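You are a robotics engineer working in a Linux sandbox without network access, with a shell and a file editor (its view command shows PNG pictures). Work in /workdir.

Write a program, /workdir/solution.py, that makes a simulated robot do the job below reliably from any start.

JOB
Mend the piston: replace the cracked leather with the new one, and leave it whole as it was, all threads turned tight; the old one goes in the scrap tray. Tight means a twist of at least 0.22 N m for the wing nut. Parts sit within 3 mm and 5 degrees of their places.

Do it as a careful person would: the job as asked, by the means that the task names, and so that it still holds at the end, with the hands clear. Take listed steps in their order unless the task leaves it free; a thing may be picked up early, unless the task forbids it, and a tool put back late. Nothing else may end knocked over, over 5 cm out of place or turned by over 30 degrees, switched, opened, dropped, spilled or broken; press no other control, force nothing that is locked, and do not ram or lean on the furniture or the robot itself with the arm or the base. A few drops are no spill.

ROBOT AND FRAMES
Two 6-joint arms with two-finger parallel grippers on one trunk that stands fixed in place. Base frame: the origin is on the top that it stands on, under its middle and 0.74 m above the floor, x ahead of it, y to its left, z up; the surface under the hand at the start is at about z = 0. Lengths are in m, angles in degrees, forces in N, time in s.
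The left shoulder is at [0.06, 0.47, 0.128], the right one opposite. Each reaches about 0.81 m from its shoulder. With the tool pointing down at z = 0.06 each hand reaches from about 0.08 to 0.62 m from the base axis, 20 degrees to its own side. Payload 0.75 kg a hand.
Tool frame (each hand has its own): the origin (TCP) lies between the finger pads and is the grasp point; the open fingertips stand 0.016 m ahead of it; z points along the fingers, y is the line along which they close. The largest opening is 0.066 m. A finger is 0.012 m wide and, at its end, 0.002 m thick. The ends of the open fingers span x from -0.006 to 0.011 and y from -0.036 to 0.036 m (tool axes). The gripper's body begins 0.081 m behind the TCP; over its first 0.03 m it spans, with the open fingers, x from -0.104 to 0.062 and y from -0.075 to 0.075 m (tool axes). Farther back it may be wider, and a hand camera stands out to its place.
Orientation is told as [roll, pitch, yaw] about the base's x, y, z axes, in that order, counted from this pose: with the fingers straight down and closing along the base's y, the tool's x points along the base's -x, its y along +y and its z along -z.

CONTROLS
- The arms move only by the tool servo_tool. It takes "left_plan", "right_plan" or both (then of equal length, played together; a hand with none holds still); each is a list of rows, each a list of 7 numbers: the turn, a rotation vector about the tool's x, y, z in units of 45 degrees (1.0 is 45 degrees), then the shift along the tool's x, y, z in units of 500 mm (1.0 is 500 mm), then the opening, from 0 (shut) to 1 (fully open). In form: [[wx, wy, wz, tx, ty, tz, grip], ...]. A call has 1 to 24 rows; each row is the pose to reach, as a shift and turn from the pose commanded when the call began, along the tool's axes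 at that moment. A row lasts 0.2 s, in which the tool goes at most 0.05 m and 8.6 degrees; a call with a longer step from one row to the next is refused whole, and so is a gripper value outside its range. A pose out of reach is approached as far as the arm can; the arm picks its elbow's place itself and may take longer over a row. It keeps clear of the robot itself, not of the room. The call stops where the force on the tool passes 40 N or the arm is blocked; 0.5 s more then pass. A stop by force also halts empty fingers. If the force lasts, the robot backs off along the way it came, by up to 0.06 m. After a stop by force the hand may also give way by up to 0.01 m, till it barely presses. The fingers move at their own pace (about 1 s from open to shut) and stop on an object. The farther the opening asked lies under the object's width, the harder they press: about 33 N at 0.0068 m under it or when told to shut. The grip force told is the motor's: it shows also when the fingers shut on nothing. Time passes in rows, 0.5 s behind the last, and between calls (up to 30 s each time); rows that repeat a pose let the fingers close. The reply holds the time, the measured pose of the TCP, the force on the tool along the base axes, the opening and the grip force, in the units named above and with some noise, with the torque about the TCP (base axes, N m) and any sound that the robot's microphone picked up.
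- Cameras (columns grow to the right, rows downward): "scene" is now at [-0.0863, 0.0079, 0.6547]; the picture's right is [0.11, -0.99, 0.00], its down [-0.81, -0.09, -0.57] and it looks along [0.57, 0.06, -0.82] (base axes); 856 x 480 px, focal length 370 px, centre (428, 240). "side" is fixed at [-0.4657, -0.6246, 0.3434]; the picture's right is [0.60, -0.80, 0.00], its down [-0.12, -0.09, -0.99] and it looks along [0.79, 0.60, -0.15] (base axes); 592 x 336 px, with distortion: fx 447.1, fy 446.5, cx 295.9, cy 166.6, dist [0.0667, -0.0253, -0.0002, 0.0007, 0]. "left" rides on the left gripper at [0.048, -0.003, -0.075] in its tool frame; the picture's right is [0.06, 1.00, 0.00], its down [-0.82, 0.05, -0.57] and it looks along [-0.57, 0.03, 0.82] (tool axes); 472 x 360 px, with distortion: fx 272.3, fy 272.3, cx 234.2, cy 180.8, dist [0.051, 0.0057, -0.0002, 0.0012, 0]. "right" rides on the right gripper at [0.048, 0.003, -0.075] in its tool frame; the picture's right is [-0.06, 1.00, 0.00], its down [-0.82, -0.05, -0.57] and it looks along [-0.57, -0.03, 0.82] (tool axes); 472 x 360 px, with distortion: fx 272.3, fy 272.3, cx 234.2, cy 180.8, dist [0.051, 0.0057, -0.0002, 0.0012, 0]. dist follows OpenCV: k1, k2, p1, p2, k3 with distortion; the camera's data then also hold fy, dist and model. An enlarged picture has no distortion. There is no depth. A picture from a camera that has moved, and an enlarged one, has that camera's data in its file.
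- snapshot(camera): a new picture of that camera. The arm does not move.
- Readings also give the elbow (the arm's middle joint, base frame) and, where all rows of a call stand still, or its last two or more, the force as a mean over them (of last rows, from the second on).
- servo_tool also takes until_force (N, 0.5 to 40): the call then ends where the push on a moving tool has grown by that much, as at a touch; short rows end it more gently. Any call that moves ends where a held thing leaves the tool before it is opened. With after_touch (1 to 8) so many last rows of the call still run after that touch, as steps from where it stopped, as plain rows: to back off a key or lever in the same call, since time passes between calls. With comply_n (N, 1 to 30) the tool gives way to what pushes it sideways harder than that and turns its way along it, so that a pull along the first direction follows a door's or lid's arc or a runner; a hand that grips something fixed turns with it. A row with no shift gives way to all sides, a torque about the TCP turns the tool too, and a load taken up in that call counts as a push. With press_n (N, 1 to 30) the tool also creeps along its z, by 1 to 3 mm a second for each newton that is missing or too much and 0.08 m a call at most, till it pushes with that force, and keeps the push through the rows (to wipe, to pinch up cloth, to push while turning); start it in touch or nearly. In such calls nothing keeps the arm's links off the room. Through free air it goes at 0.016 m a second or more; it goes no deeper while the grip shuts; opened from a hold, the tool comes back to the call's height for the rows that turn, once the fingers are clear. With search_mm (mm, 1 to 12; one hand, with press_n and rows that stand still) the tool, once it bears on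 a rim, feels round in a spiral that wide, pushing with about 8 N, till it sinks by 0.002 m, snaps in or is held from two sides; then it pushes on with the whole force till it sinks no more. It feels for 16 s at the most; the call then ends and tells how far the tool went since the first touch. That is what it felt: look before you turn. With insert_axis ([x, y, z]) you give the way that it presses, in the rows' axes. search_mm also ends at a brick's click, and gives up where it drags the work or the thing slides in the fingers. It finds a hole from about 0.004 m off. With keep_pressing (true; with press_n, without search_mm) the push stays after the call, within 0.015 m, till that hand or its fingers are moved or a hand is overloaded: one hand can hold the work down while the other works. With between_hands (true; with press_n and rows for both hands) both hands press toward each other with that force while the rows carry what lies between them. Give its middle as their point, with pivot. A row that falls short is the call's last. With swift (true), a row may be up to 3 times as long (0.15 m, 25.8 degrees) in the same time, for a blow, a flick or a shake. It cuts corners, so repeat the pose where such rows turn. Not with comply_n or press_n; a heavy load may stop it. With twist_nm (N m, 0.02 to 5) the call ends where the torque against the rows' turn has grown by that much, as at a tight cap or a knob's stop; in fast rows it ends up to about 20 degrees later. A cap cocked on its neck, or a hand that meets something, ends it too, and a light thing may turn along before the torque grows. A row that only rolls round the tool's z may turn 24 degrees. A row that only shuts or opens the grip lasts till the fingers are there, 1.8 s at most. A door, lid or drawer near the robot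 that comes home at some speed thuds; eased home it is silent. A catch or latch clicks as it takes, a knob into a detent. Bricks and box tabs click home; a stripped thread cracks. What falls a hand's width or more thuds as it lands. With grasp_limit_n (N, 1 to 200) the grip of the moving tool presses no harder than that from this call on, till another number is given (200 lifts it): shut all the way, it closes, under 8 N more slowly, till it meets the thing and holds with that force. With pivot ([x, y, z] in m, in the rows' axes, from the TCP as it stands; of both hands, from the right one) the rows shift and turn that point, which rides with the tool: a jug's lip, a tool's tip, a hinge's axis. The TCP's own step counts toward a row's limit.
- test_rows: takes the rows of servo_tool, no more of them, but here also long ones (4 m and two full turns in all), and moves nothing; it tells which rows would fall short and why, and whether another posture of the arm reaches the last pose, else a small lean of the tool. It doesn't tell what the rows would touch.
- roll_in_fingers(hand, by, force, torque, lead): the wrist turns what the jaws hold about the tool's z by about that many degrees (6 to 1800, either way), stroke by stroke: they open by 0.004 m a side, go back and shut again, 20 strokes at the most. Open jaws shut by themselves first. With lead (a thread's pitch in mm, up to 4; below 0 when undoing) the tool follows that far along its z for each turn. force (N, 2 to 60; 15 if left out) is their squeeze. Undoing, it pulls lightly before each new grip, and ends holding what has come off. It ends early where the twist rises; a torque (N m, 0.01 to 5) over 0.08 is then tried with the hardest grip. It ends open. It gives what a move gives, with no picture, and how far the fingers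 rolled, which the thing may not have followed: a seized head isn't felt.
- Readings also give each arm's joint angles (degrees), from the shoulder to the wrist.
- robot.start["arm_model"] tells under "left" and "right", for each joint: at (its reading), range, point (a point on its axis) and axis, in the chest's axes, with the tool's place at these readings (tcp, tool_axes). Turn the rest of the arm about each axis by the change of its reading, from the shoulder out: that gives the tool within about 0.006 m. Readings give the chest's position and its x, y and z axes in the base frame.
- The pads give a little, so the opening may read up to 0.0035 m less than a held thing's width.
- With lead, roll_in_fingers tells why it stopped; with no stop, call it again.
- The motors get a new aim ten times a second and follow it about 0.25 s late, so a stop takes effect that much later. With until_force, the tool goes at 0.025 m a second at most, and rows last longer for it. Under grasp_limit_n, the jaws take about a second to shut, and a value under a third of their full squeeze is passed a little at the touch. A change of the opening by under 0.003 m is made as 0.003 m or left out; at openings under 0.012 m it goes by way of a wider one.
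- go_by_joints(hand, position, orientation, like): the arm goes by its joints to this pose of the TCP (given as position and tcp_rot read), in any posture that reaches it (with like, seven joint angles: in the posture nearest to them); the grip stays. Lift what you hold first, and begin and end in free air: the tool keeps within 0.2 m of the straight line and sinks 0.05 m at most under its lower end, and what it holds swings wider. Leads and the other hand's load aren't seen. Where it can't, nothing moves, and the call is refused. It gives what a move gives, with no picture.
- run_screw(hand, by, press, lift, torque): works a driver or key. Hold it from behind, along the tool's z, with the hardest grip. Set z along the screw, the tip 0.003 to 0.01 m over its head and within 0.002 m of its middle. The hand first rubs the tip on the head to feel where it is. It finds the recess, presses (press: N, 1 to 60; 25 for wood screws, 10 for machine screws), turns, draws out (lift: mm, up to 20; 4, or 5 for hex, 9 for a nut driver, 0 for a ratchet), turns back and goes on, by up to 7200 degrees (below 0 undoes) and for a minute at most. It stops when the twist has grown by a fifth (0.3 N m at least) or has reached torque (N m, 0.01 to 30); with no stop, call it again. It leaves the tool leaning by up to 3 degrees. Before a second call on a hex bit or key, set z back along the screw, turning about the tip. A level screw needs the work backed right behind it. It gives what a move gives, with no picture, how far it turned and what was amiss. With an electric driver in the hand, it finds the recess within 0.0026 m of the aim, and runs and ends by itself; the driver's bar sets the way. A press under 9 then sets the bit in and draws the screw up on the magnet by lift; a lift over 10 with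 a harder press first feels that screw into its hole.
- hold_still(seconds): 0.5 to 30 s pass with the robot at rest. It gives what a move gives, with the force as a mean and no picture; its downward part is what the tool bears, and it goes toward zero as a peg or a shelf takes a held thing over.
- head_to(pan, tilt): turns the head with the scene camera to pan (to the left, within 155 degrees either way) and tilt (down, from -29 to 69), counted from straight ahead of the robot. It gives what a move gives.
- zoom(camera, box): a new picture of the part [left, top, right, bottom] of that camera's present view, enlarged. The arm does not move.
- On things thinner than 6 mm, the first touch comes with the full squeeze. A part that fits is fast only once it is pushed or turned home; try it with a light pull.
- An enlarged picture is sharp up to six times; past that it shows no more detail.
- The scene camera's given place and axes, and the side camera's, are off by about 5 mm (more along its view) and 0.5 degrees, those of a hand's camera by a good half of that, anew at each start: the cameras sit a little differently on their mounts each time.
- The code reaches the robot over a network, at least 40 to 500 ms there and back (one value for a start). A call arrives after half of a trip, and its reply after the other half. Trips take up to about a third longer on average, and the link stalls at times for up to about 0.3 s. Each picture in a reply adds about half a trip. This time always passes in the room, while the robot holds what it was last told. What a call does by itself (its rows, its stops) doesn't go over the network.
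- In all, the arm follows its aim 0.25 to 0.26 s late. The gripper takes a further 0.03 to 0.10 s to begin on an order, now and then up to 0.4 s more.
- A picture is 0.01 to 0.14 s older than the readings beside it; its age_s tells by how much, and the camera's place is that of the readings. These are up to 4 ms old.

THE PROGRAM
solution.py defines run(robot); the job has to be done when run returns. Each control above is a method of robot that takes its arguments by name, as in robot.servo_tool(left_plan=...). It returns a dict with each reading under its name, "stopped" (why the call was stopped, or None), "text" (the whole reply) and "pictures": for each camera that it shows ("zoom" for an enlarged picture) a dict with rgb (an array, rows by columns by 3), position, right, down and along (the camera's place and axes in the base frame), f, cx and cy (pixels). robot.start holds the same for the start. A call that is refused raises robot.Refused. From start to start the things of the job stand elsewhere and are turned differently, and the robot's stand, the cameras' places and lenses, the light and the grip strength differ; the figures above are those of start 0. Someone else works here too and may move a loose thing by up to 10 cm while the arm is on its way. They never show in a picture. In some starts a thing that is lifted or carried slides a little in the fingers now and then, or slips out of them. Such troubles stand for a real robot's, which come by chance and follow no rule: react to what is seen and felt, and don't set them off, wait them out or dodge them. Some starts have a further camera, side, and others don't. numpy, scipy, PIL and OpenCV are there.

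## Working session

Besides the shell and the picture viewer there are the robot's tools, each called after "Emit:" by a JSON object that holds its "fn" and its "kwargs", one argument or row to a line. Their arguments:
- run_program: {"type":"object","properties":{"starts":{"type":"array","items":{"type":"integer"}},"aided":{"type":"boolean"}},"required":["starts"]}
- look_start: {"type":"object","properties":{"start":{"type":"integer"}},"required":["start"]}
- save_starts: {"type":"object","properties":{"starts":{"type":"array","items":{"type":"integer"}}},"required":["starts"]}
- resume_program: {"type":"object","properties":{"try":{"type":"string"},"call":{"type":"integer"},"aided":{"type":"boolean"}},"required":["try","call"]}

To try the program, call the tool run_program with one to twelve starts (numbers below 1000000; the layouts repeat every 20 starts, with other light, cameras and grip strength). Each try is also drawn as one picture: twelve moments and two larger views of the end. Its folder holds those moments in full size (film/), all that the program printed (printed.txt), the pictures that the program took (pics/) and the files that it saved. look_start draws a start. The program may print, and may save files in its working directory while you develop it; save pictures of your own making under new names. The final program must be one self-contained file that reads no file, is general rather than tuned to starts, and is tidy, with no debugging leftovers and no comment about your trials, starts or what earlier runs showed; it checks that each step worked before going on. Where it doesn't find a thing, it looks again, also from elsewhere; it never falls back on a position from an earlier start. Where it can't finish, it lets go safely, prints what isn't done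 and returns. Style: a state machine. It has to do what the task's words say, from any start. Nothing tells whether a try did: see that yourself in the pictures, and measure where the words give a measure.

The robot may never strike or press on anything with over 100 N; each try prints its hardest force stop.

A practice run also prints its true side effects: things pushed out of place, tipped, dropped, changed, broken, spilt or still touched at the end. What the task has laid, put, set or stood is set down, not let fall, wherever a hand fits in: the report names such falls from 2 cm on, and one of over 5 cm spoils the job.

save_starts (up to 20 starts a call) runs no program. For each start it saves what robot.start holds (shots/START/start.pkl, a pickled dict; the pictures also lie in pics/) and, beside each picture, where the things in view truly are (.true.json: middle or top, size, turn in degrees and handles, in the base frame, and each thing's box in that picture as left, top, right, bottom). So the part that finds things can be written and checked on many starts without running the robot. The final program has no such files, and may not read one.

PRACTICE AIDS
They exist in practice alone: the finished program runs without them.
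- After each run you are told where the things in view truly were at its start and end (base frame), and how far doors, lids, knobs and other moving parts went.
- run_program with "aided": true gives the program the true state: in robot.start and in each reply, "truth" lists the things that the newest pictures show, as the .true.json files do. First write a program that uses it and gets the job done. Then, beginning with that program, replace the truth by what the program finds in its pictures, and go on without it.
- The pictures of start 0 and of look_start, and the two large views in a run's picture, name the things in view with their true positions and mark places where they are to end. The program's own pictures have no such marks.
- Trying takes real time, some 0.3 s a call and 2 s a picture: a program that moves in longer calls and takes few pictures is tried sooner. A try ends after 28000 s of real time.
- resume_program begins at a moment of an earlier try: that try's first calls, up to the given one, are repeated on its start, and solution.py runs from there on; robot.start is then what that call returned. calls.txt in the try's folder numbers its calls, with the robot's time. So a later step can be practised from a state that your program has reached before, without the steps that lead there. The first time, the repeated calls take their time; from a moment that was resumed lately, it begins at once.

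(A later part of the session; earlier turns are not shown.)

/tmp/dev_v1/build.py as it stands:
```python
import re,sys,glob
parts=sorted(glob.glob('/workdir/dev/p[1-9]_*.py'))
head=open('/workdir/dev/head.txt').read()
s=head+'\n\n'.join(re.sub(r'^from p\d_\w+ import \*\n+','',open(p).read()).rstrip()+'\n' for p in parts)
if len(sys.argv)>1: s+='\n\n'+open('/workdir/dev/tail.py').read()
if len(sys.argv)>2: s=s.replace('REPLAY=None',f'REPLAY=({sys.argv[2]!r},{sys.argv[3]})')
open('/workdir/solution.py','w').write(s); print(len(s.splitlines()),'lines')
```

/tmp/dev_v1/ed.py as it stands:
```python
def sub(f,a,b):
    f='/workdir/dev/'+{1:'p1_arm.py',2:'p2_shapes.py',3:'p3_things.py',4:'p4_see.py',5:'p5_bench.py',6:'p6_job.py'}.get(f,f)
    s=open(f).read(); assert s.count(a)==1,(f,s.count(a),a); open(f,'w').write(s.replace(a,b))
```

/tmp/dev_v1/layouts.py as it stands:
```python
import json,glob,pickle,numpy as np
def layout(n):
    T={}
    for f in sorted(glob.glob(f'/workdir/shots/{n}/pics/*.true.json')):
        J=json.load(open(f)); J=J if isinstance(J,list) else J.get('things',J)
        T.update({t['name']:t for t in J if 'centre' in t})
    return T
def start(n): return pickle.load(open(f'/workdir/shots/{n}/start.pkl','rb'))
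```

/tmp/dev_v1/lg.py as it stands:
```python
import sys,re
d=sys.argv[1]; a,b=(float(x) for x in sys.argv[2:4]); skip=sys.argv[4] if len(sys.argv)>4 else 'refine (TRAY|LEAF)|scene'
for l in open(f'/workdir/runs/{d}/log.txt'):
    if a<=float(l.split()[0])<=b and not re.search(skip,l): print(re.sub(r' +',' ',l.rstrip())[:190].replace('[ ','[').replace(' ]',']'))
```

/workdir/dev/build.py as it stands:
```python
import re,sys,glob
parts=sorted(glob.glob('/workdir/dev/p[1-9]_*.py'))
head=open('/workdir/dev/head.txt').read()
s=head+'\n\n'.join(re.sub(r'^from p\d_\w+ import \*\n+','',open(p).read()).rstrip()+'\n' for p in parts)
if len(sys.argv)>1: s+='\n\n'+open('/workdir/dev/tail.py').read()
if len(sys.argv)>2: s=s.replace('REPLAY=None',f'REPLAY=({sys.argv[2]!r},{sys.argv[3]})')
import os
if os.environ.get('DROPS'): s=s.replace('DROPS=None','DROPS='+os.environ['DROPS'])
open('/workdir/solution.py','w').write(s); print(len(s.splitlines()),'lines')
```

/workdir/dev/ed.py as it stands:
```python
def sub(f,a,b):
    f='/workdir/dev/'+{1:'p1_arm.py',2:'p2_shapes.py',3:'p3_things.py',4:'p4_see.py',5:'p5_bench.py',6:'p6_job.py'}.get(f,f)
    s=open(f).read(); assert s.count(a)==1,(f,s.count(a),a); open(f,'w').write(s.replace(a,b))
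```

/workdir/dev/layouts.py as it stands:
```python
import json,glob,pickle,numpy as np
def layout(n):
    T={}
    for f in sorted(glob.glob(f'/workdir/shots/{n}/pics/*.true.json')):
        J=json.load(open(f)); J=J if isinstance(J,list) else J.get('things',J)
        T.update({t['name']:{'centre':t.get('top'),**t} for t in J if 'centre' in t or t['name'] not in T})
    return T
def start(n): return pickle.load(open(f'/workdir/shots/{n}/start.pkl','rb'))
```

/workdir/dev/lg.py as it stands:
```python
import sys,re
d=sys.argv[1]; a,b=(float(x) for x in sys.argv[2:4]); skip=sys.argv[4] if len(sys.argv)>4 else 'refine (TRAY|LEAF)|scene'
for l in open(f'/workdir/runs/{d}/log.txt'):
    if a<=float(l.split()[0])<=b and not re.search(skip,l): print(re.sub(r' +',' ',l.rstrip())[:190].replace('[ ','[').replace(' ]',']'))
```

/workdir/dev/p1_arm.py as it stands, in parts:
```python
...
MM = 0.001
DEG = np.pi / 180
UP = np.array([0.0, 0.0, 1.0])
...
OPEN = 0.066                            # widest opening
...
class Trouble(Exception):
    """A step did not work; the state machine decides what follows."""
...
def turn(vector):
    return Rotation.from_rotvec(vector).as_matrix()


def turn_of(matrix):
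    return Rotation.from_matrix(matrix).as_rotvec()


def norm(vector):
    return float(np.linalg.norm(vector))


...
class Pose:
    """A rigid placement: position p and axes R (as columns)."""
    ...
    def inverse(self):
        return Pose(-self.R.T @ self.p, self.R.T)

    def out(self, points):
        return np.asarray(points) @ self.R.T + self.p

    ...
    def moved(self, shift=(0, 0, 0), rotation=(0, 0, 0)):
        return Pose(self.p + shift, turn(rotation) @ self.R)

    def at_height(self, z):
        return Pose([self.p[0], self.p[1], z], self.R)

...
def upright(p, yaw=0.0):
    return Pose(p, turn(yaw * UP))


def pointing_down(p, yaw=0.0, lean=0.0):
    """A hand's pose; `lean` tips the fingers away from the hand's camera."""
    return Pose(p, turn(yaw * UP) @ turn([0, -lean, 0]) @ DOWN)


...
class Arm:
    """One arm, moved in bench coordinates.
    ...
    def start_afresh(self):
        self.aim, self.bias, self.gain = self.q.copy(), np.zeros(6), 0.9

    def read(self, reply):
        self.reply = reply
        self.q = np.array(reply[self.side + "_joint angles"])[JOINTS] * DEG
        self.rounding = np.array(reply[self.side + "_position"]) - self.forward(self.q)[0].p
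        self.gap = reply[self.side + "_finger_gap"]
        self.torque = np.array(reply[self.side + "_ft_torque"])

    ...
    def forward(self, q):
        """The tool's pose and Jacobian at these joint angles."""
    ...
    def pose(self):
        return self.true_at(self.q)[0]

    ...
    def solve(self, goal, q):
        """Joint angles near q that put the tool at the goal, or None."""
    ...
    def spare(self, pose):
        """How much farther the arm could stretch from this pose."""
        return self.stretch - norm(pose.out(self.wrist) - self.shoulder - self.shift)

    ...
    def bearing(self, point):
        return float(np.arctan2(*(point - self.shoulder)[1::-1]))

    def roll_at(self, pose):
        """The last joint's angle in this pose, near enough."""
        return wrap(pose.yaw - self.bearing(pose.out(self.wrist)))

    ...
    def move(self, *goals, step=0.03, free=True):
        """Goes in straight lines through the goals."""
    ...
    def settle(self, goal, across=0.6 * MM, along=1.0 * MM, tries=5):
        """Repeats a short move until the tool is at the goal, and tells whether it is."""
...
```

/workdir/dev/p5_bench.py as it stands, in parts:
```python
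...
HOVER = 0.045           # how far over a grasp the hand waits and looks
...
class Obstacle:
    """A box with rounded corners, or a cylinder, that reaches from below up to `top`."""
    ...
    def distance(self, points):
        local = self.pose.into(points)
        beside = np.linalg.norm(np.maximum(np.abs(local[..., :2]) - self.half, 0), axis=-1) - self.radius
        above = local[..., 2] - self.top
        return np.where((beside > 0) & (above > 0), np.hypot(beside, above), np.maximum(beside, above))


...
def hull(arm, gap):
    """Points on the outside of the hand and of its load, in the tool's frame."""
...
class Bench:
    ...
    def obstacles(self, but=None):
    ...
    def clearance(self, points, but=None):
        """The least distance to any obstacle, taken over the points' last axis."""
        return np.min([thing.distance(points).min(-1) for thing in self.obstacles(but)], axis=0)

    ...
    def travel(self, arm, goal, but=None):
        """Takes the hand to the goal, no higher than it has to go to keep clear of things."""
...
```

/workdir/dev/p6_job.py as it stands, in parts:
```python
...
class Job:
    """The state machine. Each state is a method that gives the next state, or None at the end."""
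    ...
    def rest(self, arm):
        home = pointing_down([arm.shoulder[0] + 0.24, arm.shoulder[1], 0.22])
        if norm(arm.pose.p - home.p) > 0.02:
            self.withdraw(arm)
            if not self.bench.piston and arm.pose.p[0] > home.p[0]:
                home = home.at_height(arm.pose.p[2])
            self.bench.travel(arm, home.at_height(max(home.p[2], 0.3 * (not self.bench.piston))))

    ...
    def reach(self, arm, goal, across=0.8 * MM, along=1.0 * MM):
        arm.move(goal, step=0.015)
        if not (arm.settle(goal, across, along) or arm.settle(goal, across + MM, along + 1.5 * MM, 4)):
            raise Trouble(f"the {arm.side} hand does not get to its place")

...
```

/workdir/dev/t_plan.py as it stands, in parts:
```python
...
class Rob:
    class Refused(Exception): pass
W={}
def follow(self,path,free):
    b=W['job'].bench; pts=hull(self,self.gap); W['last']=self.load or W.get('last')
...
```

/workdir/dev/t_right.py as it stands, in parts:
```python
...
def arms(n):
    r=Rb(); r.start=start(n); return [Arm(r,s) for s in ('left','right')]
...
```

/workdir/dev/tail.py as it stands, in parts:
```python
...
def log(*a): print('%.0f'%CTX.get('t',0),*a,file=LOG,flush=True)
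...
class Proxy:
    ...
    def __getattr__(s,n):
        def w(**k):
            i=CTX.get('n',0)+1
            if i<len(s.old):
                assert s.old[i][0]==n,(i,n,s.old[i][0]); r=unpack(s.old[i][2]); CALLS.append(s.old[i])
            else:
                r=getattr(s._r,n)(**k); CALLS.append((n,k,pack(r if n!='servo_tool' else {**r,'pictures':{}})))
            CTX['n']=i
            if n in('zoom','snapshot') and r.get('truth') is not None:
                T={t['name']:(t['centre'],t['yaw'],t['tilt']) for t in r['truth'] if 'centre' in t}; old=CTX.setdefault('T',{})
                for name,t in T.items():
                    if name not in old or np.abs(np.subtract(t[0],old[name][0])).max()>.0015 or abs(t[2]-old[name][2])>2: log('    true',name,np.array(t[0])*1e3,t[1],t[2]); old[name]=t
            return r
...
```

```bash
cd /workdir/dev; cat > _e.py <<'E'
from ed import sub
sub(1,'''CANT = 15 * DEG                         # and how far to either finger's side
''','''CANT = 15 * DEG                         # and how far to either finger's side
FOLDED = 133 * DEG                      # an elbow bent more than this brings the hand near its own shoulder
''')
sub(1,'''    def can_take(self, pose):
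        """Whether the arm can take this pose, with some room to its joints' limits."""
        if self.spare(pose) < 0:
            return False
        seed = np.r_[-self.sense * self.bearing(pose.out(self.wrist)), 0.2, 1.6, 0, 1.4, self.sense * self.roll_at(pose)]
        q = self.solve(pose, seed)
        return (q is not None and np.all((q > self.limits[:, 0] + 6 * DEG) & (q < self.limits[:, 1] - 6 * DEG))
                and abs(q[3]) < 70 * DEG and q[4] > 15 * DEG)
''','''    def posture_for(self, pose):
        """Joint angles for this pose with some room to their limits, or None."""
        seed = np.r_[-self.sense * self.bearing(pose.out(self.wrist)), 0.2, 1.6, 0, 1.4, self.sense * self.roll_at(pose)]
        q = self.solve(pose, seed) if self.spare(pose) >= 0 else None
        roomy = q is not None and np.all((q > self.limits[:, 0] + 6 * DEG) & (q < self.limits[:, 1] - 6 * DEG))
        return q if roomy and abs(q[3]) < 70 * DEG and q[4] > 15 * DEG else None

    def can_take(self, *poses):
        """Whether the arm can take these poses in turn. Near the shoulder the robot is asked, for a little nearer still."""
        postures = [self.posture_for(pose) for pose in poses]
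        if any(q is None for q in postures):
            return False
        if all(q[2] < FOLDED for q in postures):
            return True
        tools = [self.forward(q)[0] for q in postures]
        tools = [tool.moved(turn(self.bearing(tool.p) * UP) @ [-0.008, 0, 0]) for tool in tools]
        way = [self.forward(q)[0] for q in np.linspace(self.aim, postures[0], 12)[1:]]
        way = [tool.at_height(max(tool.p[2], 0.16)) for tool in way]
        plan = self.rows_through(self.forward(self.aim)[0], way + tools)
        return "fall short" not in self.robot.test_rows(**{self.side + "_plan": plan})["text"]
''')
sub(1,'''    def servo(self, rows, aim, **options):
        plan = [[float(value) for value in row] for row in rows]
        self.read(self.robot.servo_tool(**{self.side + "_plan": plan}, **options))
        self.aim = aim
        if self.reply["stopped"]:
            self.start_afresh()
        return self.reply["stopped"]
''','''    def row(self, rotation=(0, 0, 0), shift=(0, 0, 0)):
        return np.r_[np.divide(rotation, 45 * DEG), np.divide(shift, 0.5), self.grip].tolist()

    def rows_through(self, start, poses):
        """The rows that lead from one commanded pose through the others; their turn may grow past a half."""
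        rows, last = [], np.zeros(3)
        for step in (start.inverse() * pose for pose in poses):
            short = turn_of(step.R)
            long = short * (1 - 2 * np.pi / max(norm(short), 1e-9))
            last = short if norm(short - last) <= norm(long - last) else long
            rows.append(self.row(last, step.p))
        return rows

    def servo(self, rows, aim, **options):
        self.read(self.robot.servo_tool(**{self.side + "_plan": rows}, **options))
        self.aim, fell_short = aim, "out of reach" in self.reply["text"]
        if self.reply["stopped"] or fell_short:
            self.start_afresh()
        if fell_short:
            raise Trouble(f"the {self.side} arm has fallen short")
        return self.reply["stopped"]
''')
sub(1,'''            steps = [poses[first].inverse() * pose for pose in poses[first + 1:first + 25]]
            if self.servo([[*turn_of(s.R) / (45 * DEG), *s.p / 0.5, self.grip] for s in steps], aims[-1]):
''','''            if self.servo(self.rows_through(poses[first], poses[first + 1:first + 25]), aims[-1]):
''')
sub(1,'''        return self.servo([[0, 0, -s * angle / (45 * DEG), 0, 0, -s * rise / 0.5, self.grip] for s in shares], aim, **options)
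''','''        return self.servo([self.row(-share * angle * UP, -share * rise * UP) for share in shares], aim, **options)
''')
sub(1,'''self.servo([[0, 0, 0, 0, 0, 0, self.grip]], self.aim)''','''self.servo([self.row()], self.aim)''')
sub(5,'''arm.can_take(hand) and arm.can_take(above):''','''arm.can_take(above, hand):''')
sub(5,'''for top, radius in ((0.02, 0.12), (0.085, 0.072), (0.17, 0.05))]
''','''for top, radius in ((0.02, 0.12), (0.085, 0.072), (0.17, 0.05))]
        self.guards = [Obstacle(upright([*shoulder[:2], 0]), 0.19, 0.11) for shoulder in shoulders]     # the robot's own margin
''')
sub(5,'''    def clearance(self, points, but=None):
        """The least distance to any obstacle, taken over the points' last axis."""
        return np.min([thing.distance(points).min(-1) for thing in self.obstacles(but)], axis=0)
''','''    def clearance(self, points, but=None, more=()):
        """The least distance to any obstacle, taken over the points' last axis."""
        return np.min([thing.distance(points).min(-1) for thing in [*self.obstacles(but), *more]], axis=0)
''')
sub(5,'''for option in options]), but)''','''for option in options]), but, self.guards)''')
E
python3 _e.py; cat > t_home.py <<'E'
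import sys,pickle,types,collections
from p6_job import *
from layouts import *
np.set_printoptions(precision=2,suppress=True,linewidth=200)
def follow(self,path,free): self.q=path[-1].copy(); self.aim=self.q.copy(); self.path=path
Arm.follow=follow
rng=np.random.default_rng(1); bad=0; N=0
for n in range(0,20,3):
    r=types.SimpleNamespace(start=start(n),test_rows=lambda **k:{'text':''}); T=layout(n); job=Job(r); b=job.bench
    b.piston=upright([*T['wing nut']['centre'][:2],0])
    if 'piston leaflet' in T:
        t=T['piston leaflet']; y=(t['yaw']+90)*DEG; b.leaflet=upright([*t['centre'][:2],0],y)*Pose([-.096,0,0])
    for k in range(260):
        arm=job.arms[k%2]; p=pointing_down([rng.uniform(-.05,.55),rng.uniform(-.45,.45),rng.uniform(.02,.05)],rng.uniform(-np.pi,np.pi),rng.choice([0,rng.uniform(-35,45)])*DEG)
        above=p.moved(HOVER*UP); pts=hull(arm,OPEN)
        if abs(arm.roll_at(p))>155*DEG or not arm.can_take(above,p) or b.clearance(np.vstack([p.out(pts),above.out(pts)]))<0: continue
        N+=1; st='there'
        try:
            job.rest(arm); b.travel(arm,above); arm.move(p); st='back'; job.rest(arm)
        except Trouble as e:
            bad+=1; print(n,st,e,p.p,arm.posture_for(p)/DEG); arm.q=arm.zero.copy(); arm.aim=arm.q.copy()
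print(bad,N)
E
time python3 t_home.py | tail -30
```

```text
0 573
real	1m50.336s
user	1m50.032s
sys	0m0.112s
```

```bash
cd /workdir/dev; cat > _e.py <<'E'
from ed import sub
sub(6,'''        arm.move(goal, step=0.015)
        if not (arm.settle(goal, across, along) or arm.settle(goal, across + MM, along + 1.5 * MM, 4)):
''','''        bias = arm.bias.copy()
        arm.move(goal, step=0.015)
        if not (arm.settle(goal, across, along) or arm.settle(goal, across + MM, along + 1.5 * MM, 4)):
            arm.bias = bias     # what held it back was not friction
''')
sub('tail.py',"""            CTX['n']=i
""","""            CTX['n']=i
            if n=='test_rows': CTX['tests']=CTX.get('tests',0)+1; log('  test',r['text'][:150].replace('\\n',' '))
""")
sub('t_plan.py',"""    class Refused(Exception): pass
""","""    class Refused(Exception): pass
    def test_rows(s,**k): W['tests']=W.get('tests',0)+1; return {'text':''}
""")
E
python3 _e.py; python3 build.py d; (time python3 t_plan.py "range(20)" "range(0,2)") 2>&1 | tail
```

```text
2033 lines

real	3m1.777s
user	3m1.652s
sys	0m0.067s
```

Emit:
{"fn": "run_program", "kwargs": {
  "starts": [66,46],
  "aided": true
}}

```text
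start 66: the program ran to its end; ended at 842 s after 463 calls; force stops 1, the hardest at 40 N; side effects: none; picture: runs/037_start66/film.png
truly, at the start (base frame, m): new leather middle [0.116, 0.306, 0.009], turned 133.0 degrees; brass spreader middle [0.17, 0.15, 0.079], turned -90.0 degrees; iron valve weight middle [0.17, 0.15, 0.099], turned -90.0 degrees; wing nut middle [0.17, 0.15, 0.12], turned -90.0 degrees; cracked leather middle [0.17, 0.15, 0.071], turned -90.0 degrees; scrap tray top [0.164, -0.12, 0.004], turned -116.0 degrees; piston leaflet middle [0.444, 0.212, 0.133], turned -87.0 degrees
truly, at the end (base frame, m): new leather middle [0.17, 0.15, 0.071], turned -154.0 degrees; brass spreader middle [0.171, 0.149, 0.079], turned 41.0 degrees; iron valve weight middle [0.17, 0.149, 0.099], turned -82.0 degrees; wing nut middle [0.17, 0.15, 0.12], turned -3.0 degrees; cracked leather middle [0.174, -0.108, 0.013], turned -147.0 degrees; scrap tray top [0.164, -0.12, 0.004], turned -116.0 degrees; piston leaflet middle [0.444, 0.212, 0.133], turned -87.0 degrees; scrap tray middle [0.164, -0.12, 0.013], turned -116.0 degrees
Trouble: the spreader has left the left hand
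The piston is mended.

start 46: the program ran to its end; ended at 853 s after 447 calls; force stops 0; side effects: none; picture: runs/037_start46/film.png
truly, at the start (base frame, m): new leather middle [0.116, 0.306, 0.009], turned 133.0 degrees; brass spreader middle [0.17, 0.15, 0.079], turned -90.0 degrees; iron valve weight middle [0.17, 0.15, 0.099], turned -90.0 degrees; wing nut middle [0.17, 0.15, 0.12], turned -90.0 degrees; cracked leather middle [0.17, 0.15, 0.071], turned -90.0 degrees; scrap tray top [0.164, -0.12, 0.004], turned -116.0 degrees; piston leaflet middle [0.444, 0.212, 0.133], turned -87.0 degrees
truly, at the end (base frame, m): new leather middle [0.171, 0.149, 0.071], turned -163.0 degrees; brass spreader middle [0.171, 0.15, 0.079], turned -91.0 degrees; iron valve weight middle [0.171, 0.15, 0.099], turned -94.0 degrees; wing nut middle [0.17, 0.15, 0.12], turned -21.0 degrees; cracked leather middle [0.165, -0.118, 0.013], turned -131.0 degrees; scrap tray top [0.164, -0.12, 0.004], turned -116.0 degrees; piston leaflet middle [0.444, 0.212, 0.133], turned -87.0 degrees; scrap tray middle [0.164, -0.12, 0.013], turned -116.0 degrees
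The piston is mended.
```

```bash
cd /workdir/dev; grep -c " test " ../runs/037_start*/log.txt; grep -h " test " ../runs/037_start66/log.txt | cut -c1-170 | head -12; grep -n -B4 -A3 "passed its" ../runs/037_start66/log.txt | cut -c1-170
cat > _e.py <<'E'
from ed import sub
sub('tail.py',"""            if i<len(s.old):
""","""            if i<len(s.old) and n=='test_rows' and s.old[i][0]!=n: return {'text':''}
            if i<len(s.old):
""")
E
python3 _e.py; python3 build.py d 035_start66 88
```

```text
../runs/037_start46/log.txt:37
../runs/037_start66/log.txt:39
176   test every row is in reach
176   test every row is in reach
176   test every row is in reach
353   test left hand would fall short: row 13 (row 13: the arm would meet the robot's body; short by 0.027 m and 1.0 degrees; no clear posture reaches the last p
353   test left hand would fall short: row 13 (row 13: the arm would meet the robot's body; short by 0.034 m and 1.0 degrees; no clear posture reaches the last p
353   test left hand would fall short: row 13 (row 13: the arm would meet the robot's body; short by 0.03 m and 1.0 degrees; no clear posture reaches the last po
353   test left hand would fall short: row 13 (row 13: the arm would meet the robot's body; short by 0.025 m and 1.0 degrees; no clear posture reaches the last p
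353   test left hand would fall short: row 13 (row 13: the arm would meet the robot's body; short by 0.015 m and 0.0 degrees; no clear posture reaches the last p
353   test every row is in reach
353   test every row is in reach
353   test left hand would fall short: row 13 (row 13: the arm would meet the robot's body; short by 0.029 m and 1.0 degrees; no clear posture reaches the last p
353   test left hand would fall short: row 13 (row 13: the arm would meet the robot's body; short by 0.032 m and 1.0 degrees; no clear posture reaches the last p
250-655 FIT call 368 ['wing nut', None] 3 cpu 70
251-662     true wing nut [200. 160. 157.] 21.0 1
252-662   #73 held NUT [-0.1  0.  21.5] d [0.2 0.  1.1] [-0.1  0.8 -0.1] 0.74
253-662   #74 rodend [-0.2 -0.1  0. ] 0.73
254:670   !! left call 374 ['stopped in row 5 (left hand): the force on the tool passed its limit at 40 N (the readings are from after the stop); the commanded pose is no
255-671   press left [167.4 140.4 115. ] left 1.0 F [0.6 0.4 0.7]
256-671 SCREW_DOWN call 375 [None, None] 4 cpu 71
257-673   roll -184 [165.3 140.3 136.1] q6 -89.3 Tz 0.09 0.0231
2034 lines
```

Emit:
{"fn": "resume_program", "kwargs": {
  "try": "035_start66",
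  "call": 88,
  "aided": true
}}

```text
start 66: the program ran to its end; ended at 1617 s after 878 calls; force stops 0; side effects: none; picture: runs/038_start66/film.png
truly, at the start (base frame, m): new leather middle [0.116, 0.306, 0.009], turned 133.0 degrees; brass spreader middle [0.17, 0.15, 0.079], turned -90.0 degrees; iron valve weight middle [0.17, 0.15, 0.099], turned -90.0 degrees; wing nut middle [0.17, 0.15, 0.12], turned -90.0 degrees; cracked leather middle [0.17, 0.15, 0.071], turned -90.0 degrees; scrap tray top [0.164, -0.12, 0.004], turned -116.0 degrees; piston leaflet middle [0.444, 0.212, 0.133], turned -87.0 degrees
truly, at the end (base frame, m): new leather middle [0.171, 0.15, 0.071], turned 166.0 degrees; brass spreader middle [0.171, 0.15, 0.079], turned -82.0 degrees; iron valve weight middle [0.171, 0.15, 0.099], turned -81.0 degrees; wing nut middle [0.17, 0.15, 0.12], turned 160.0 degrees; cracked leather middle [0.163, -0.12, 0.013], turned -114.0 degrees; scrap tray top [0.164, -0.12, 0.004], turned -116.0 degrees; piston leaflet middle [0.444, 0.212, 0.133], turned -87.0 degrees; scrap tray middle [0.164, -0.12, 0.013], turned -116.0 degrees
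Trouble: the wing nut has left the left hand
Trouble: no hand can get at the wing nut
Trouble: the fingers have not got the wing nut
Trouble: no hand can get at the wing nut
Trouble: the wing nut has left the left hand
Trouble: the new leather is not where it was
The piston is mended.
```

```bash
cd /workdir/dev; python3 lg.py 038_start66 183 1150 'refine (TRAY|LEAF)| test |piston|roll |stand CUP scene' | cut -c1-150 | head -90; grep " test " ../runs/038_start66/log.txt | sed 's/short by.*//; s/^[0-9]* *//' | sort | uniq -c
```

```text
183 !! left call 88 ['stopped in row 6 (left hand): the held thing left the tool; the commanded pose is now the measured one'] gap 0.0
183 TROUBLE Trouble('the wing nut has left the left hand') call 88 ['park:1460', 'set_down:1835', 'travel:1194', 'move:342', 'follow:320']
183 RECOVER call 88 ['wing nut', None] 3 cpu 19
202 shut left [194.7 181.6 159.2] yaw -12 lean 1.6 q6 53 0.0
204 SURVEY call 90 [None, None] 3 cpu 19
209 true new leather [116. 306. 9.] 133.0 0
209 true brass spreader [170. 150. 79.] -90.0 0
209 true iron valve weight [170. 150. 99.] -90.0 0
209 true wing nut [150. 365. 12.] -105.0 90
209 true cracked leather [170. 150. 71.] -90.0 0
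209 true scrap tray [164. -120. 13.] -116.0 0
209 #18 lying NUT scene [145.3 350.9 -0.3] [147.4 353.1 13.6] tilt 90 yaw 164 0.71 23s
209 #19 lying NUT scene [655.7 480.5 -0.3] [639. 486. 25.9] tilt 47 yaw 14 0.38 20s
209 #20 lying NUT scene [585.9 434.6 -0.3] [557.6 398.5 43.1] tilt 43 yaw 65 0.42 20s
209 #21 lying NUT scene [591.9 -265.2 -0.3] [647.1 -286.9 12.4] tilt 139 yaw -179 0.37 20s
209 #22 lying NUT scene [228.3 173.6 -0.3] [185.2 139.2 33.2] tilt 72 yaw 78 0.0 19s
209 #23 lying NUT scene [213.5 165.5 29.7] [193. 164.4 51.] tilt 116 yaw 78 0.58 22s
209 #24 lying NUT scene [167.4 139.3 99.7] [156.7 134.1 90.4] tilt 43 yaw 27 0.54 28s
209 FETCH call 104 [None, None] 3 cpu 176
209 right left None
209 right right None
209 TROUBLE Trouble('no hand can get at the wing nut') call 169 ['fetch:1488']
209 RECOVER call 169 [None, None] 3 cpu 181
209 SURVEY call 169 [None, None] 3 cpu 181
413 #26 lying NUT hand [145.3 350.9 -0.3] [152. 356.7 15.8] tilt 90 yaw 165 0.71 21s
435 #27 lying NUT hand [655.7 496.4 -0.3] None None 0.0 0s
437 #28 lying NUT hand [583.9 432.6 -0.3] None None 0.0 0s
438 #29 lying NUT hand [577.9 -261.2 -0.3] None None 0.0 0s
440 #30 lying NUT hand [526.1 496.4 -0.3] None None 0.0 0s
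446 #32 lying NUT hand [218.8 167.6 -0.3] [197.7 184.1 14.7] tilt 32 yaw -149 0.37 20s
470 #34 lying NUT hand [204.5 159.8 29.7] [177.2 134.5 42.3] tilt 84 yaw -129 0.0 18s
494 #36 lying NUT hand [167.4 139.3 99.7] [140.8 140.8 114.6] tilt 97 yaw 13 0.48 18s
494 FETCH call 197 [None, None] 3 cpu 263
494 right left lean -35 span 37.6 open 62 pinch 16 left 76 merit -61
494 right left lean -35 span 37.6 open 62 pinch 16 left 76 merit -61
612 #37 lying NUT hand [165.7 352.8 0.9] [153.2 354. 12.6] tilt 89 yaw 164 0.67 2s
617 #38 lying NUT hand [166.2 350.3 0.4] [153.2 354. 11.5] tilt 86 yaw 163 0.75 2s
628 shut left [154.4 348.5 15.4] yaw -77 lean 37.4 q6 -11 0.0156
628 TROUBLE Trouble('the fingers have not got the wing nut') call 456 ['fetch:1493', 'close_on:1793']
628 RECOVER call 456 [None, None] 3 cpu 276
628 shut left [154.4 348.5 15.5] yaw -77 lean 37.4 q6 -11 0.0156
633 SURVEY call 459 [None, None] 3 cpu 276
640 true wing nut [145. 365. 13.] -77.0 90
640 #45 lying NUT scene [137.3 354.9 -0.3] [142.9 353.7 12.7] tilt 90 yaw -168 0.76 25s
640 FETCH call 468 [None, None] 3 cpu 306
640 right left None
640 right right None
640 TROUBLE Trouble('no hand can get at the wing nut') call 490 ['fetch:1488']
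640 RECOVER call 490 [None, None] 3 cpu 310
640 SURVEY call 490 [None, None] 3 cpu 310
697 #47 lying NUT hand [137.3 354.9 -0.3] [147.2 356.6 15.7] tilt 90 yaw -167 0.68 20s
719 #48 lying NUT hand [655.7 478.5 -0.3] None None 0.0 0s
720 #49 lying NUT hand [587.9 434.6 -0.3] None None 0.0 0s
722 #50 lying NUT hand [655.7 -287.1 -0.3] None None 0.0 0s
728 #51 lying NUT hand [344.7 496.4 -0.3] [320.2 499.1 24.6] tilt 83 yaw -0 0.39 20s
757 #53 lying NUT hand [218.8 167.6 -0.3] [192.2 181.4 10.3] tilt 36 yaw -149 0.29 21s
782 #55 lying NUT hand [204.5 159.8 29.7] [192.8 116.1 40.9] tilt 97 yaw 180 0.48 20s
808 #57 lying NUT hand [167.4 139.3 99.7] [143.7 142.1 117.3] tilt 85 yaw 14 0.46 22s
808 FETCH call 520 [None, None] 3 cpu 418
808 right left lean -15 span 14.6 open 55 pinch 9 left 75 merit -29
808 right left lean -15 span 14.6 open 55 pinch 9 left 75 merit -29
844 #58 lying NUT hand [161.1 359.1 0.9] [147.9 354.6 12.1] tilt 91 yaw -168 0.71 2s
849 #59 lying NUT hand [161.1 357.5 0.2] [147.5 354.1 13.1] tilt 89 yaw -169 0.69 2s
860 shut left [152.7 350. 21.5] yaw -79 lean 14.8 q6 -16 0.0156
862 true wing nut [147. 361. 58.] -78.0 90
862 #60 held NUT [2.2 8.1 10.] d [-0.5 8.1 0.6] [-1.2 -28.7 -0.4] 0.71
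862 PARK call 539 ['wing nut', None] 3 cpu 428
862 #61 held NUT [2.1 8.3 10.] d [-0.2 0.1 -0.] [-0.8 -0.7 0.] 0.7
880 true wing nut [277. 44. 65.] 82.0 77
880 #62 held NUT [2. 8.2 9.7] d [-0.1 -0. -0.2] [0.1 3.5 -0.5] 0.69
886 press left [259.7 37.9 19.8] left 4.3 F [-0.1 3.9 -1.5]
890 SURVEY call 556 [None, None] 3 cpu 431
898 true wing nut [281. 58. 13.] 90.0 90
898 #69 lying NUT scene [268.9 43.9 -0.3] [276.2 47.1 16.4] tilt 90 yaw -1 0.76 25s
898 FETCH call 565 [None, None] 3 cpu 461
898 right left lean 15 span 50.0 open 66 pinch 20 left 37 merit -4
898 right left lean 15 span 50.0 open 66 pinch 20 left 37 merit -4
944 #70 lying NUT hand [264.6 47.5 1.] [275.5 45.4 11.] tilt 91 yaw -1 0.76 2s
949 #71 lying NUT hand [262. 45.5 -0.8] [275.8 45.4 11.4] tilt 91 yaw -1 0.8 2s
959 shut left [281.7 45.3 18.] yaw 179 lean 15.1 q6 -127 0.0468
960 !! left call 576 ['stopped in row 3 (left hand): the held thing left the tool; the commanded pose is now the measured one'] gap 0.0075
960 TROUBLE Trouble('the wing nut has left the left hand') call 576 ['fetch:1495', 'move:342', 'follow:320']
960 RECOVER call 576 ['wing nut', None] 3 cpu 468
962 shut left [282.3 45.5 43.4] yaw 179 lean 15.0 q6 -126 0.0075
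965 SURVEY call 579 [None, None] 3 cpu 468
974 true wing nut [262. 58. 14.] 101.0 0
974 #78 lying NUT scene [254.9 39.9 -0.3] [260.1 46.9 13.1] tilt 1 yaw 160 0.82 25s
974 TAKE_OFF call 588 [None, None] 3 cpu 498
1026 shut left [167.2 138.8 111.5] yaw -12 lean 0.2 q6 62 0.0375
1028 true iron valve weight [171. 149. 145.] -85.0 0
     47 test every row is in reach
    319 test left hand would fall short: row 12, 13 (row 12: the arm would meet the robot's body; 
     66 test left hand would fall short: row 13 (row 13: the arm would meet the robot's body; 
```

```bash
cd /workdir/dev; python3 build.py; cp ../solution.py sol_038_clean.py; python3 build.py d; grep -n "^REPLAY\|REPLAY=\|^DROPS" ../solution.py
```

```text
1911 lines
2034 lines
1994:CALLS=[]; REPLAY=None
2017:DROPS=None
```

Emit:
{"fn": "run_program", "kwargs": {
  "starts": [68,69,70,71,72,73,74,75,76,80,82,86]
}}

```text
start 68: the program ran to its end; ended at 714 s after 385 calls; force stops 0; side effects: none; picture: runs/039_start68/film.png
truly, at the start (base frame, m): new leather middle [0.243, 0.327, 0.009], turned 32.0 degrees; brass spreader middle [0.27, 0.15, 0.079], turned -90.0 degrees; iron valve weight middle [0.27, 0.15, 0.099], turned -90.0 degrees; wing nut middle [0.27, 0.15, 0.12], turned -90.0 degrees; cracked leather middle [0.27, 0.15, 0.071], turned -90.0 degrees; scrap tray top [0.222, -0.161, 0.004], turned -51.0 degrees
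truly, at the end (base frame, m): new leather middle [0.271, 0.149, 0.071], turned 84.0 degrees; brass spreader middle [0.271, 0.15, 0.079], turned -84.0 degrees; iron valve weight middle [0.271, 0.15, 0.099], turned -89.0 degrees; wing nut middle [0.27, 0.15, 0.12], turned -2.0 degrees; cracked leather middle [0.22, -0.162, 0.013], turned 157.0 degrees; scrap tray top [0.222, -0.161, 0.004], turned -51.0 degrees; scrap tray middle [0.222, -0.161, 0.013], turned -51.0 degrees
The piston is mended.

start 69: the program ran to its end; ended at 914 s after 474 calls; force stops 0; side effects: none; picture: runs/039_start69/film.png
truly, at the start (base frame, m): new leather middle [0.379, 0.026, 0.009], turned 1.0 degrees; brass spreader middle [0.27, 0.0, 0.079], turned -90.0 degrees; iron valve weight middle [0.27, 0.0, 0.099], turned -90.0 degrees; wing nut middle [0.27, 0.0, 0.12], turned -90.0 degrees; cracked leather middle [0.27, 0.0, 0.071], turned -90.0 degrees; scrap tray top [0.339, -0.283, 0.004], turned -105.0 degrees; scrap tray middle [0.339, -0.283, 0.013], turned -105.0 degrees; piston leaflet middle [0.567, 0.114, 0.133], turned -79.0 degrees
truly, at the end (base frame, m): new leather middle [0.27, 0.001, 0.071], turned 11.0 degrees; brass spreader middle [0.27, 0.001, 0.079], turned -79.0 degrees; iron valve weight middle [0.27, 0.001, 0.099], turned -77.0 degrees; wing nut middle [0.27, 0.0, 0.12], turned -15.0 degrees; cracked leather middle [0.339, -0.282, 0.013], turned 111.0 degrees; scrap tray top [0.339, -0.283, 0.004], turned -105.0 degrees; scrap tray middle [0.339, -0.283, 0.013], turned -105.0 degrees
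The piston is mended.

start 70: the program ran to its end; ended at 678 s after 400 calls; force stops 0; side effects: none; picture: runs/039_start70/film.png
truly, at the start (base frame, m): new leather middle [0.244, 0.221, 0.009], turned 107.0 degrees; brass spreader middle [0.27, 0.1, 0.079], turned -90.0 degrees; iron valve weight middle [0.27, 0.1, 0.099], turned -90.0 degrees; wing nut middle [0.27, 0.1, 0.12], turned -90.0 degrees; cracked leather middle [0.27, 0.1, 0.071], turned -90.0 degrees; scrap tray top [0.237, -0.2, 0.004], turned -118.0 degrees; scrap tray middle [0.237, -0.2, 0.013], turned -118.0 degrees; piston leaflet middle [0.551, 0.136, 0.133], turned -80.0 degrees
truly, at the end (base frame, m): new leather middle [0.27, 0.101, 0.071], turned 46.0 degrees; brass spreader middle [0.27, 0.099, 0.079], turned -90.0 degrees; iron valve weight middle [0.271, 0.1, 0.099], turned -90.0 degrees; wing nut middle [0.27, 0.1, 0.12], turned 6.0 degrees; cracked leather middle [0.239, -0.199, 0.013], turned 89.0 degrees; scrap tray top [0.237, -0.2, 0.004], turned -118.0 degrees; scrap tray middle [0.237, -0.2, 0.013], turned -118.0 degrees; piston leaflet middle [0.551, 0.136, 0.133], turned -80.0 degrees
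The piston is mended.

start 71: the program ran to its end; ended at 876 s after 478 calls; force stops 0; side effects: none; picture: runs/039_start71/film.png
truly, at the start (base frame, m): new leather middle [0.437, 0.248, 0.009], turned 50.0 degrees; brass spreader middle [0.32, 0.05, 0.079], turned -90.0 degrees; iron valve weight middle [0.32, 0.05, 0.099], turned -90.0 degrees; wing nut middle [0.32, 0.05, 0.12], turned -90.0 degrees; cracked leather middle [0.32, 0.05, 0.071], turned -90.0 degrees; scrap tray top [0.267, -0.155, 0.004], turned -99.0 degrees; scrap tray middle [0.267, -0.155, 0.013], turned -99.0 degrees; piston leaflet middle [0.642, -0.031, 0.133], turned -76.0 degrees
truly, at the end (base frame, m): new leather middle [0.32, 0.05, 0.071], turned 87.0 degrees; brass spreader middle [0.32, 0.05, 0.079], turned -86.0 degrees; iron valve weight middle [0.32, 0.051, 0.099], turned -90.0 degrees; wing nut middle [0.32, 0.05, 0.12], turned -10.0 degrees; cracked leather middle [0.266, -0.154, 0.013], turned 113.0 degrees; scrap tray top [0.267, -0.155, 0.004], turned -99.0 degrees; scrap tray middle [0.267, -0.155, 0.013], turned -99.0 degrees
The piston is mended.

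start 72: the program ran to its end; ended at 727 s after 420 calls; force stops 0; side effects: none; picture: runs/039_start72/film.png
truly, at the start (base frame, m): new leather middle [0.263, 0.043, 0.009], turned -68.0 degrees; brass spreader middle [0.22, 0.15, 0.079], turned -90.0 degrees; iron valve weight middle [0.22, 0.15, 0.099], turned -90.0 degrees; wing nut middle [0.22, 0.15, 0.12], turned -90.0 degrees; cracked leather middle [0.22, 0.15, 0.071], turned -90.0 degrees; scrap tray top [0.247, -0.115, 0.004], turned -64.0 degrees; scrap tray middle [0.247, -0.115, 0.013], turned -64.0 degrees; piston leaflet middle [0.482, 0.225, 0.133], turned -85.0 degrees
truly, at the end (base frame, m): new leather middle [0.221, 0.15, 0.071], turned -12.0 degrees; brass spreader middle [0.221, 0.151, 0.079], turned -87.0 degrees; iron valve weight middle [0.221, 0.151, 0.099], turned -90.0 degrees; wing nut middle [0.22, 0.15, 0.12], turned 2.0 degrees; cracked leather middle [0.247, -0.112, 0.013], turned 171.0 degrees; scrap tray top [0.247, -0.115, 0.004], turned -64.0 degrees; piston leaflet middle [0.482, 0.225, 0.133], turned -85.0 degrees; scrap tray middle [0.247, -0.115, 0.013], turned -64.0 degrees
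The piston is mended.

start 73: the program ran to its end; ended at 882 s after 483 calls; force stops 0; side effects: none; picture: runs/039_start73/film.png
truly, at the start (base frame, m): new leather middle [0.382, -0.063, 0.009], turned -88.0 degrees; brass spreader middle [0.32, 0.05, 0.079], turned -90.0 degrees; iron valve weight middle [0.32, 0.05, 0.099], turned -90.0 degrees; wing nut middle [0.32, 0.05, 0.12], turned -90.0 degrees; cracked leather middle [0.32, 0.05, 0.071], turned -90.0 degrees; scrap tray top [0.28, -0.267, 0.004], turned -72.0 degrees; scrap tray middle [0.28, -0.267, 0.013], turned -72.0 degrees; piston leaflet middle [0.66, 0.161, 0.133], turned -80.0 degrees
truly, at the end (base frame, m): new leather middle [0.32, 0.05, 0.071], turned -21.0 degrees; brass spreader middle [0.32, 0.05, 0.079], turned -93.0 degrees; iron valve weight middle [0.319, 0.051, 0.099], turned -92.0 degrees; wing nut middle [0.32, 0.05, 0.12], turned -10.0 degrees; cracked leather middle [0.281, -0.265, 0.013], turned 130.0 degrees; scrap tray top [0.28, -0.266, 0.004], turned -72.0 degrees; scrap tray middle [0.28, -0.266, 0.013], turned -72.0 degrees
The piston is mended.

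start 74: the program ran to its end; ended at 728 s after 410 calls; force stops 0; side effects: none; picture: runs/039_start74/film.png
truly, at the start (base frame, m): new leather middle [0.13, 0.01, 0.009], turned -70.0 degrees; brass spreader middle [0.27, 0.0, 0.079], turned -90.0 degrees; iron valve weight middle [0.27, 0.0, 0.099], turned -90.0 degrees; wing nut middle [0.27, 0.0, 0.12], turned -90.0 degrees; cracked leather middle [0.27, 0.0, 0.071], turned -90.0 degrees; scrap tray top [0.224, -0.244, 0.004], turned -77.0 degrees; scrap tray middle [0.224, -0.244, 0.013], turned -77.0 degrees; piston leaflet middle [0.599, -0.092, 0.133], turned -72.0 degrees
truly, at the end (base frame, m): new leather middle [0.27, 0.001, 0.071], turned 15.0 degrees; brass spreader middle [0.27, 0.001, 0.079], turned -92.0 degrees; iron valve weight middle [0.27, 0.0, 0.099], turned -78.0 degrees; wing nut middle [0.27, 0.0, 0.12], turned 4.0 degrees; cracked leather middle [0.224, -0.243, 0.013], turned 144.0 degrees; scrap tray top [0.224, -0.244, 0.004], turned -77.0 degrees; scrap tray middle [0.224, -0.244, 0.013], turned -77.0 degrees
The piston is mended.

start 75: the program ran to its end; ended at 697 s after 384 calls; force stops 0; side effects: none; picture: runs/039_start75/film.png
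truly, at the start (base frame, m): new leather middle [0.233, 0.259, 0.009], turned 6.0 degrees; brass spreader middle [0.32, 0.15, 0.079], turned -90.0 degrees; iron valve weight middle [0.32, 0.15, 0.099], turned -90.0 degrees; wing nut middle [0.32, 0.15, 0.12], turned -90.0 degrees; cracked leather middle [0.32, 0.15, 0.071], turned -90.0 degrees; scrap tray top [0.247, -0.07, 0.004], turned -102.0 degrees; piston leaflet middle [0.56, 0.268, 0.133], turned -95.0 degrees
truly, at the end (base frame, m): new leather middle [0.321, 0.151, 0.071], turned 61.0 degrees; brass spreader middle [0.32, 0.15, 0.079], turned -96.0 degrees; iron valve weight middle [0.32, 0.15, 0.099], turned -100.0 degrees; wing nut middle [0.32, 0.15, 0.12], turned 19.0 degrees; cracked leather middle [0.247, -0.07, 0.013], turned -129.0 degrees; scrap tray top [0.247, -0.07, 0.004], turned -102.0 degrees; piston leaflet middle [0.56, 0.268, 0.133], turned -95.0 degrees
The piston is mended.

start 76: the program ran to its end; ended at 787 s after 414 calls; force stops 0; side effects: none; picture: runs/039_start76/film.png
truly, at the start (base frame, m): new leather middle [0.149, 0.227, 0.009], turned -78.0 degrees; brass spreader middle [0.22, 0.05, 0.079], turned -90.0 degrees; iron valve weight middle [0.22, 0.05, 0.099], turned -90.0 degrees; wing nut middle [0.22, 0.05, 0.12], turned -90.0 degrees; cracked leather middle [0.22, 0.05, 0.071], turned -90.0 degrees; scrap tray top [0.18, -0.267, 0.004], turned -109.0 degrees; piston leaflet middle [0.546, 0.128, 0.133], turned -74.0 degrees; scrap tray middle [0.18, -0.267, 0.013], turned -109.0 degrees
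truly, at the end (base frame, m): new leather middle [0.221, 0.05, 0.071], turned -11.0 degrees; brass spreader middle [0.22, 0.049, 0.079], turned -84.0 degrees; iron valve weight middle [0.22, 0.051, 0.099], turned -99.0 degrees; wing nut middle [0.22, 0.05, 0.12], turned -4.0 degrees; cracked leather middle [0.181, -0.267, 0.013], turned -148.0 degrees; scrap tray top [0.18, -0.267, 0.004], turned -109.0 degrees; scrap tray middle [0.18, -0.267, 0.013], turned -109.0 degrees; piston leaflet middle [0.546, 0.128, 0.133], turned -74.0 degrees
The piston is mended.

start 80: the program ran to its end; ended at 739 s after 413 calls; force stops 0; side effects: none; picture: runs/039_start80/film.png
truly, at the start (base frame, m): new leather middle [0.258, 0.278, 0.009], turned 70.0 degrees; brass spreader middle [0.27, 0.05, 0.079], turned -90.0 degrees; iron valve weight middle [0.27, 0.05, 0.099], turned -90.0 degrees; wing nut middle [0.27, 0.05, 0.12], turned -90.0 degrees; cracked leather middle [0.27, 0.05, 0.071], turned -90.0 degrees; scrap tray top [0.255, -0.112, 0.004], turned -103.0 degrees; piston leaflet middle [0.566, -0.022, 0.133], turned -99.0 degrees; scrap tray middle [0.255, -0.112, 0.013], turned -103.0 degrees
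truly, at the end (base frame, m): new leather middle [0.27, 0.05, 0.071], turned 107.0 degrees; brass spreader middle [0.27, 0.051, 0.079], turned -95.0 degrees; iron valve weight middle [0.27, 0.051, 0.099], turned -97.0 degrees; wing nut middle [0.27, 0.05, 0.12], turned 1.0 degrees; cracked leather middle [0.257, -0.111, 0.013], turned -121.0 degrees; scrap tray top [0.255, -0.112, 0.004], turned -103.0 degrees; scrap tray middle [0.255, -0.112, 0.013], turned -103.0 degrees
The piston is mended.

start 82: the program ran to its end; ended at 687 s after 412 calls; force stops 1, the hardest at 40 N; side effects: none; picture: runs/039_start82/film.png
truly, at the start (base frame, m): new leather middle [0.219, 0.227, 0.009], turned 127.0 degrees; brass spreader middle [0.32, 0.1, 0.079], turned -90.0 degrees; iron valve weight middle [0.32, 0.1, 0.099], turned -90.0 degrees; wing nut middle [0.32, 0.1, 0.12], turned -90.0 degrees; cracked leather middle [0.32, 0.1, 0.071], turned -90.0 degrees; scrap tray top [0.377, -0.099, 0.004], turned -101.0 degrees; scrap tray middle [0.377, -0.099, 0.013], turned -101.0 degrees; piston leaflet middle [0.653, 0.001, 0.133], turned -76.0 degrees
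truly, at the end (base frame, m): new leather middle [0.321, 0.099, 0.071], turned -169.0 degrees; brass spreader middle [0.321, 0.099, 0.079], turned -131.0 degrees; iron valve weight middle [0.32, 0.099, 0.099], turned -85.0 degrees; wing nut middle [0.32, 0.1, 0.12], turned -4.0 degrees; cracked leather middle [0.377, -0.097, 0.013], turned 115.0 degrees; scrap tray top [0.377, -0.099, 0.004], turned -101.0 degrees; scrap tray middle [0.377, -0.099, 0.013], turned -101.0 degrees
The piston is mended.

start 86: the program ran to its end; ended at 687 s after 416 calls; force stops 0; side effects: none; picture: runs/039_start86/film.png
truly, at the start (base frame, m): new leather middle [0.116, 0.306, 0.009], turned 133.0 degrees; brass spreader middle [0.17, 0.15, 0.079], turned -90.0 degrees; iron valve weight middle [0.17, 0.15, 0.099], turned -90.0 degrees; wing nut middle [0.17, 0.15, 0.12], turned -90.0 degrees; cracked leather middle [0.17, 0.15, 0.071], turned -90.0 degrees; scrap tray top [0.164, -0.12, 0.004], turned -116.0 degrees; piston leaflet middle [0.444, 0.212, 0.133], turned -87.0 degrees
truly, at the end (base frame, m): new leather middle [0.171, 0.15, 0.071], turned -165.0 degrees; brass spreader middle [0.171, 0.15, 0.079], turned -82.0 degrees; iron valve weight middle [0.17, 0.151, 0.099], turned -70.0 degrees; wing nut middle [0.17, 0.15, 0.12], turned -2.0 degrees; cracked leather middle [0.165, -0.117, 0.013], turned -85.0 degrees; scrap tray top [0.164, -0.12, 0.004], turned -116.0 degrees; piston leaflet middle [0.444, 0.212, 0.133], turned -87.0 degrees; scrap tray middle [0.164, -0.12, 0.013], turned -116.0 degrees
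The piston is mended.
```

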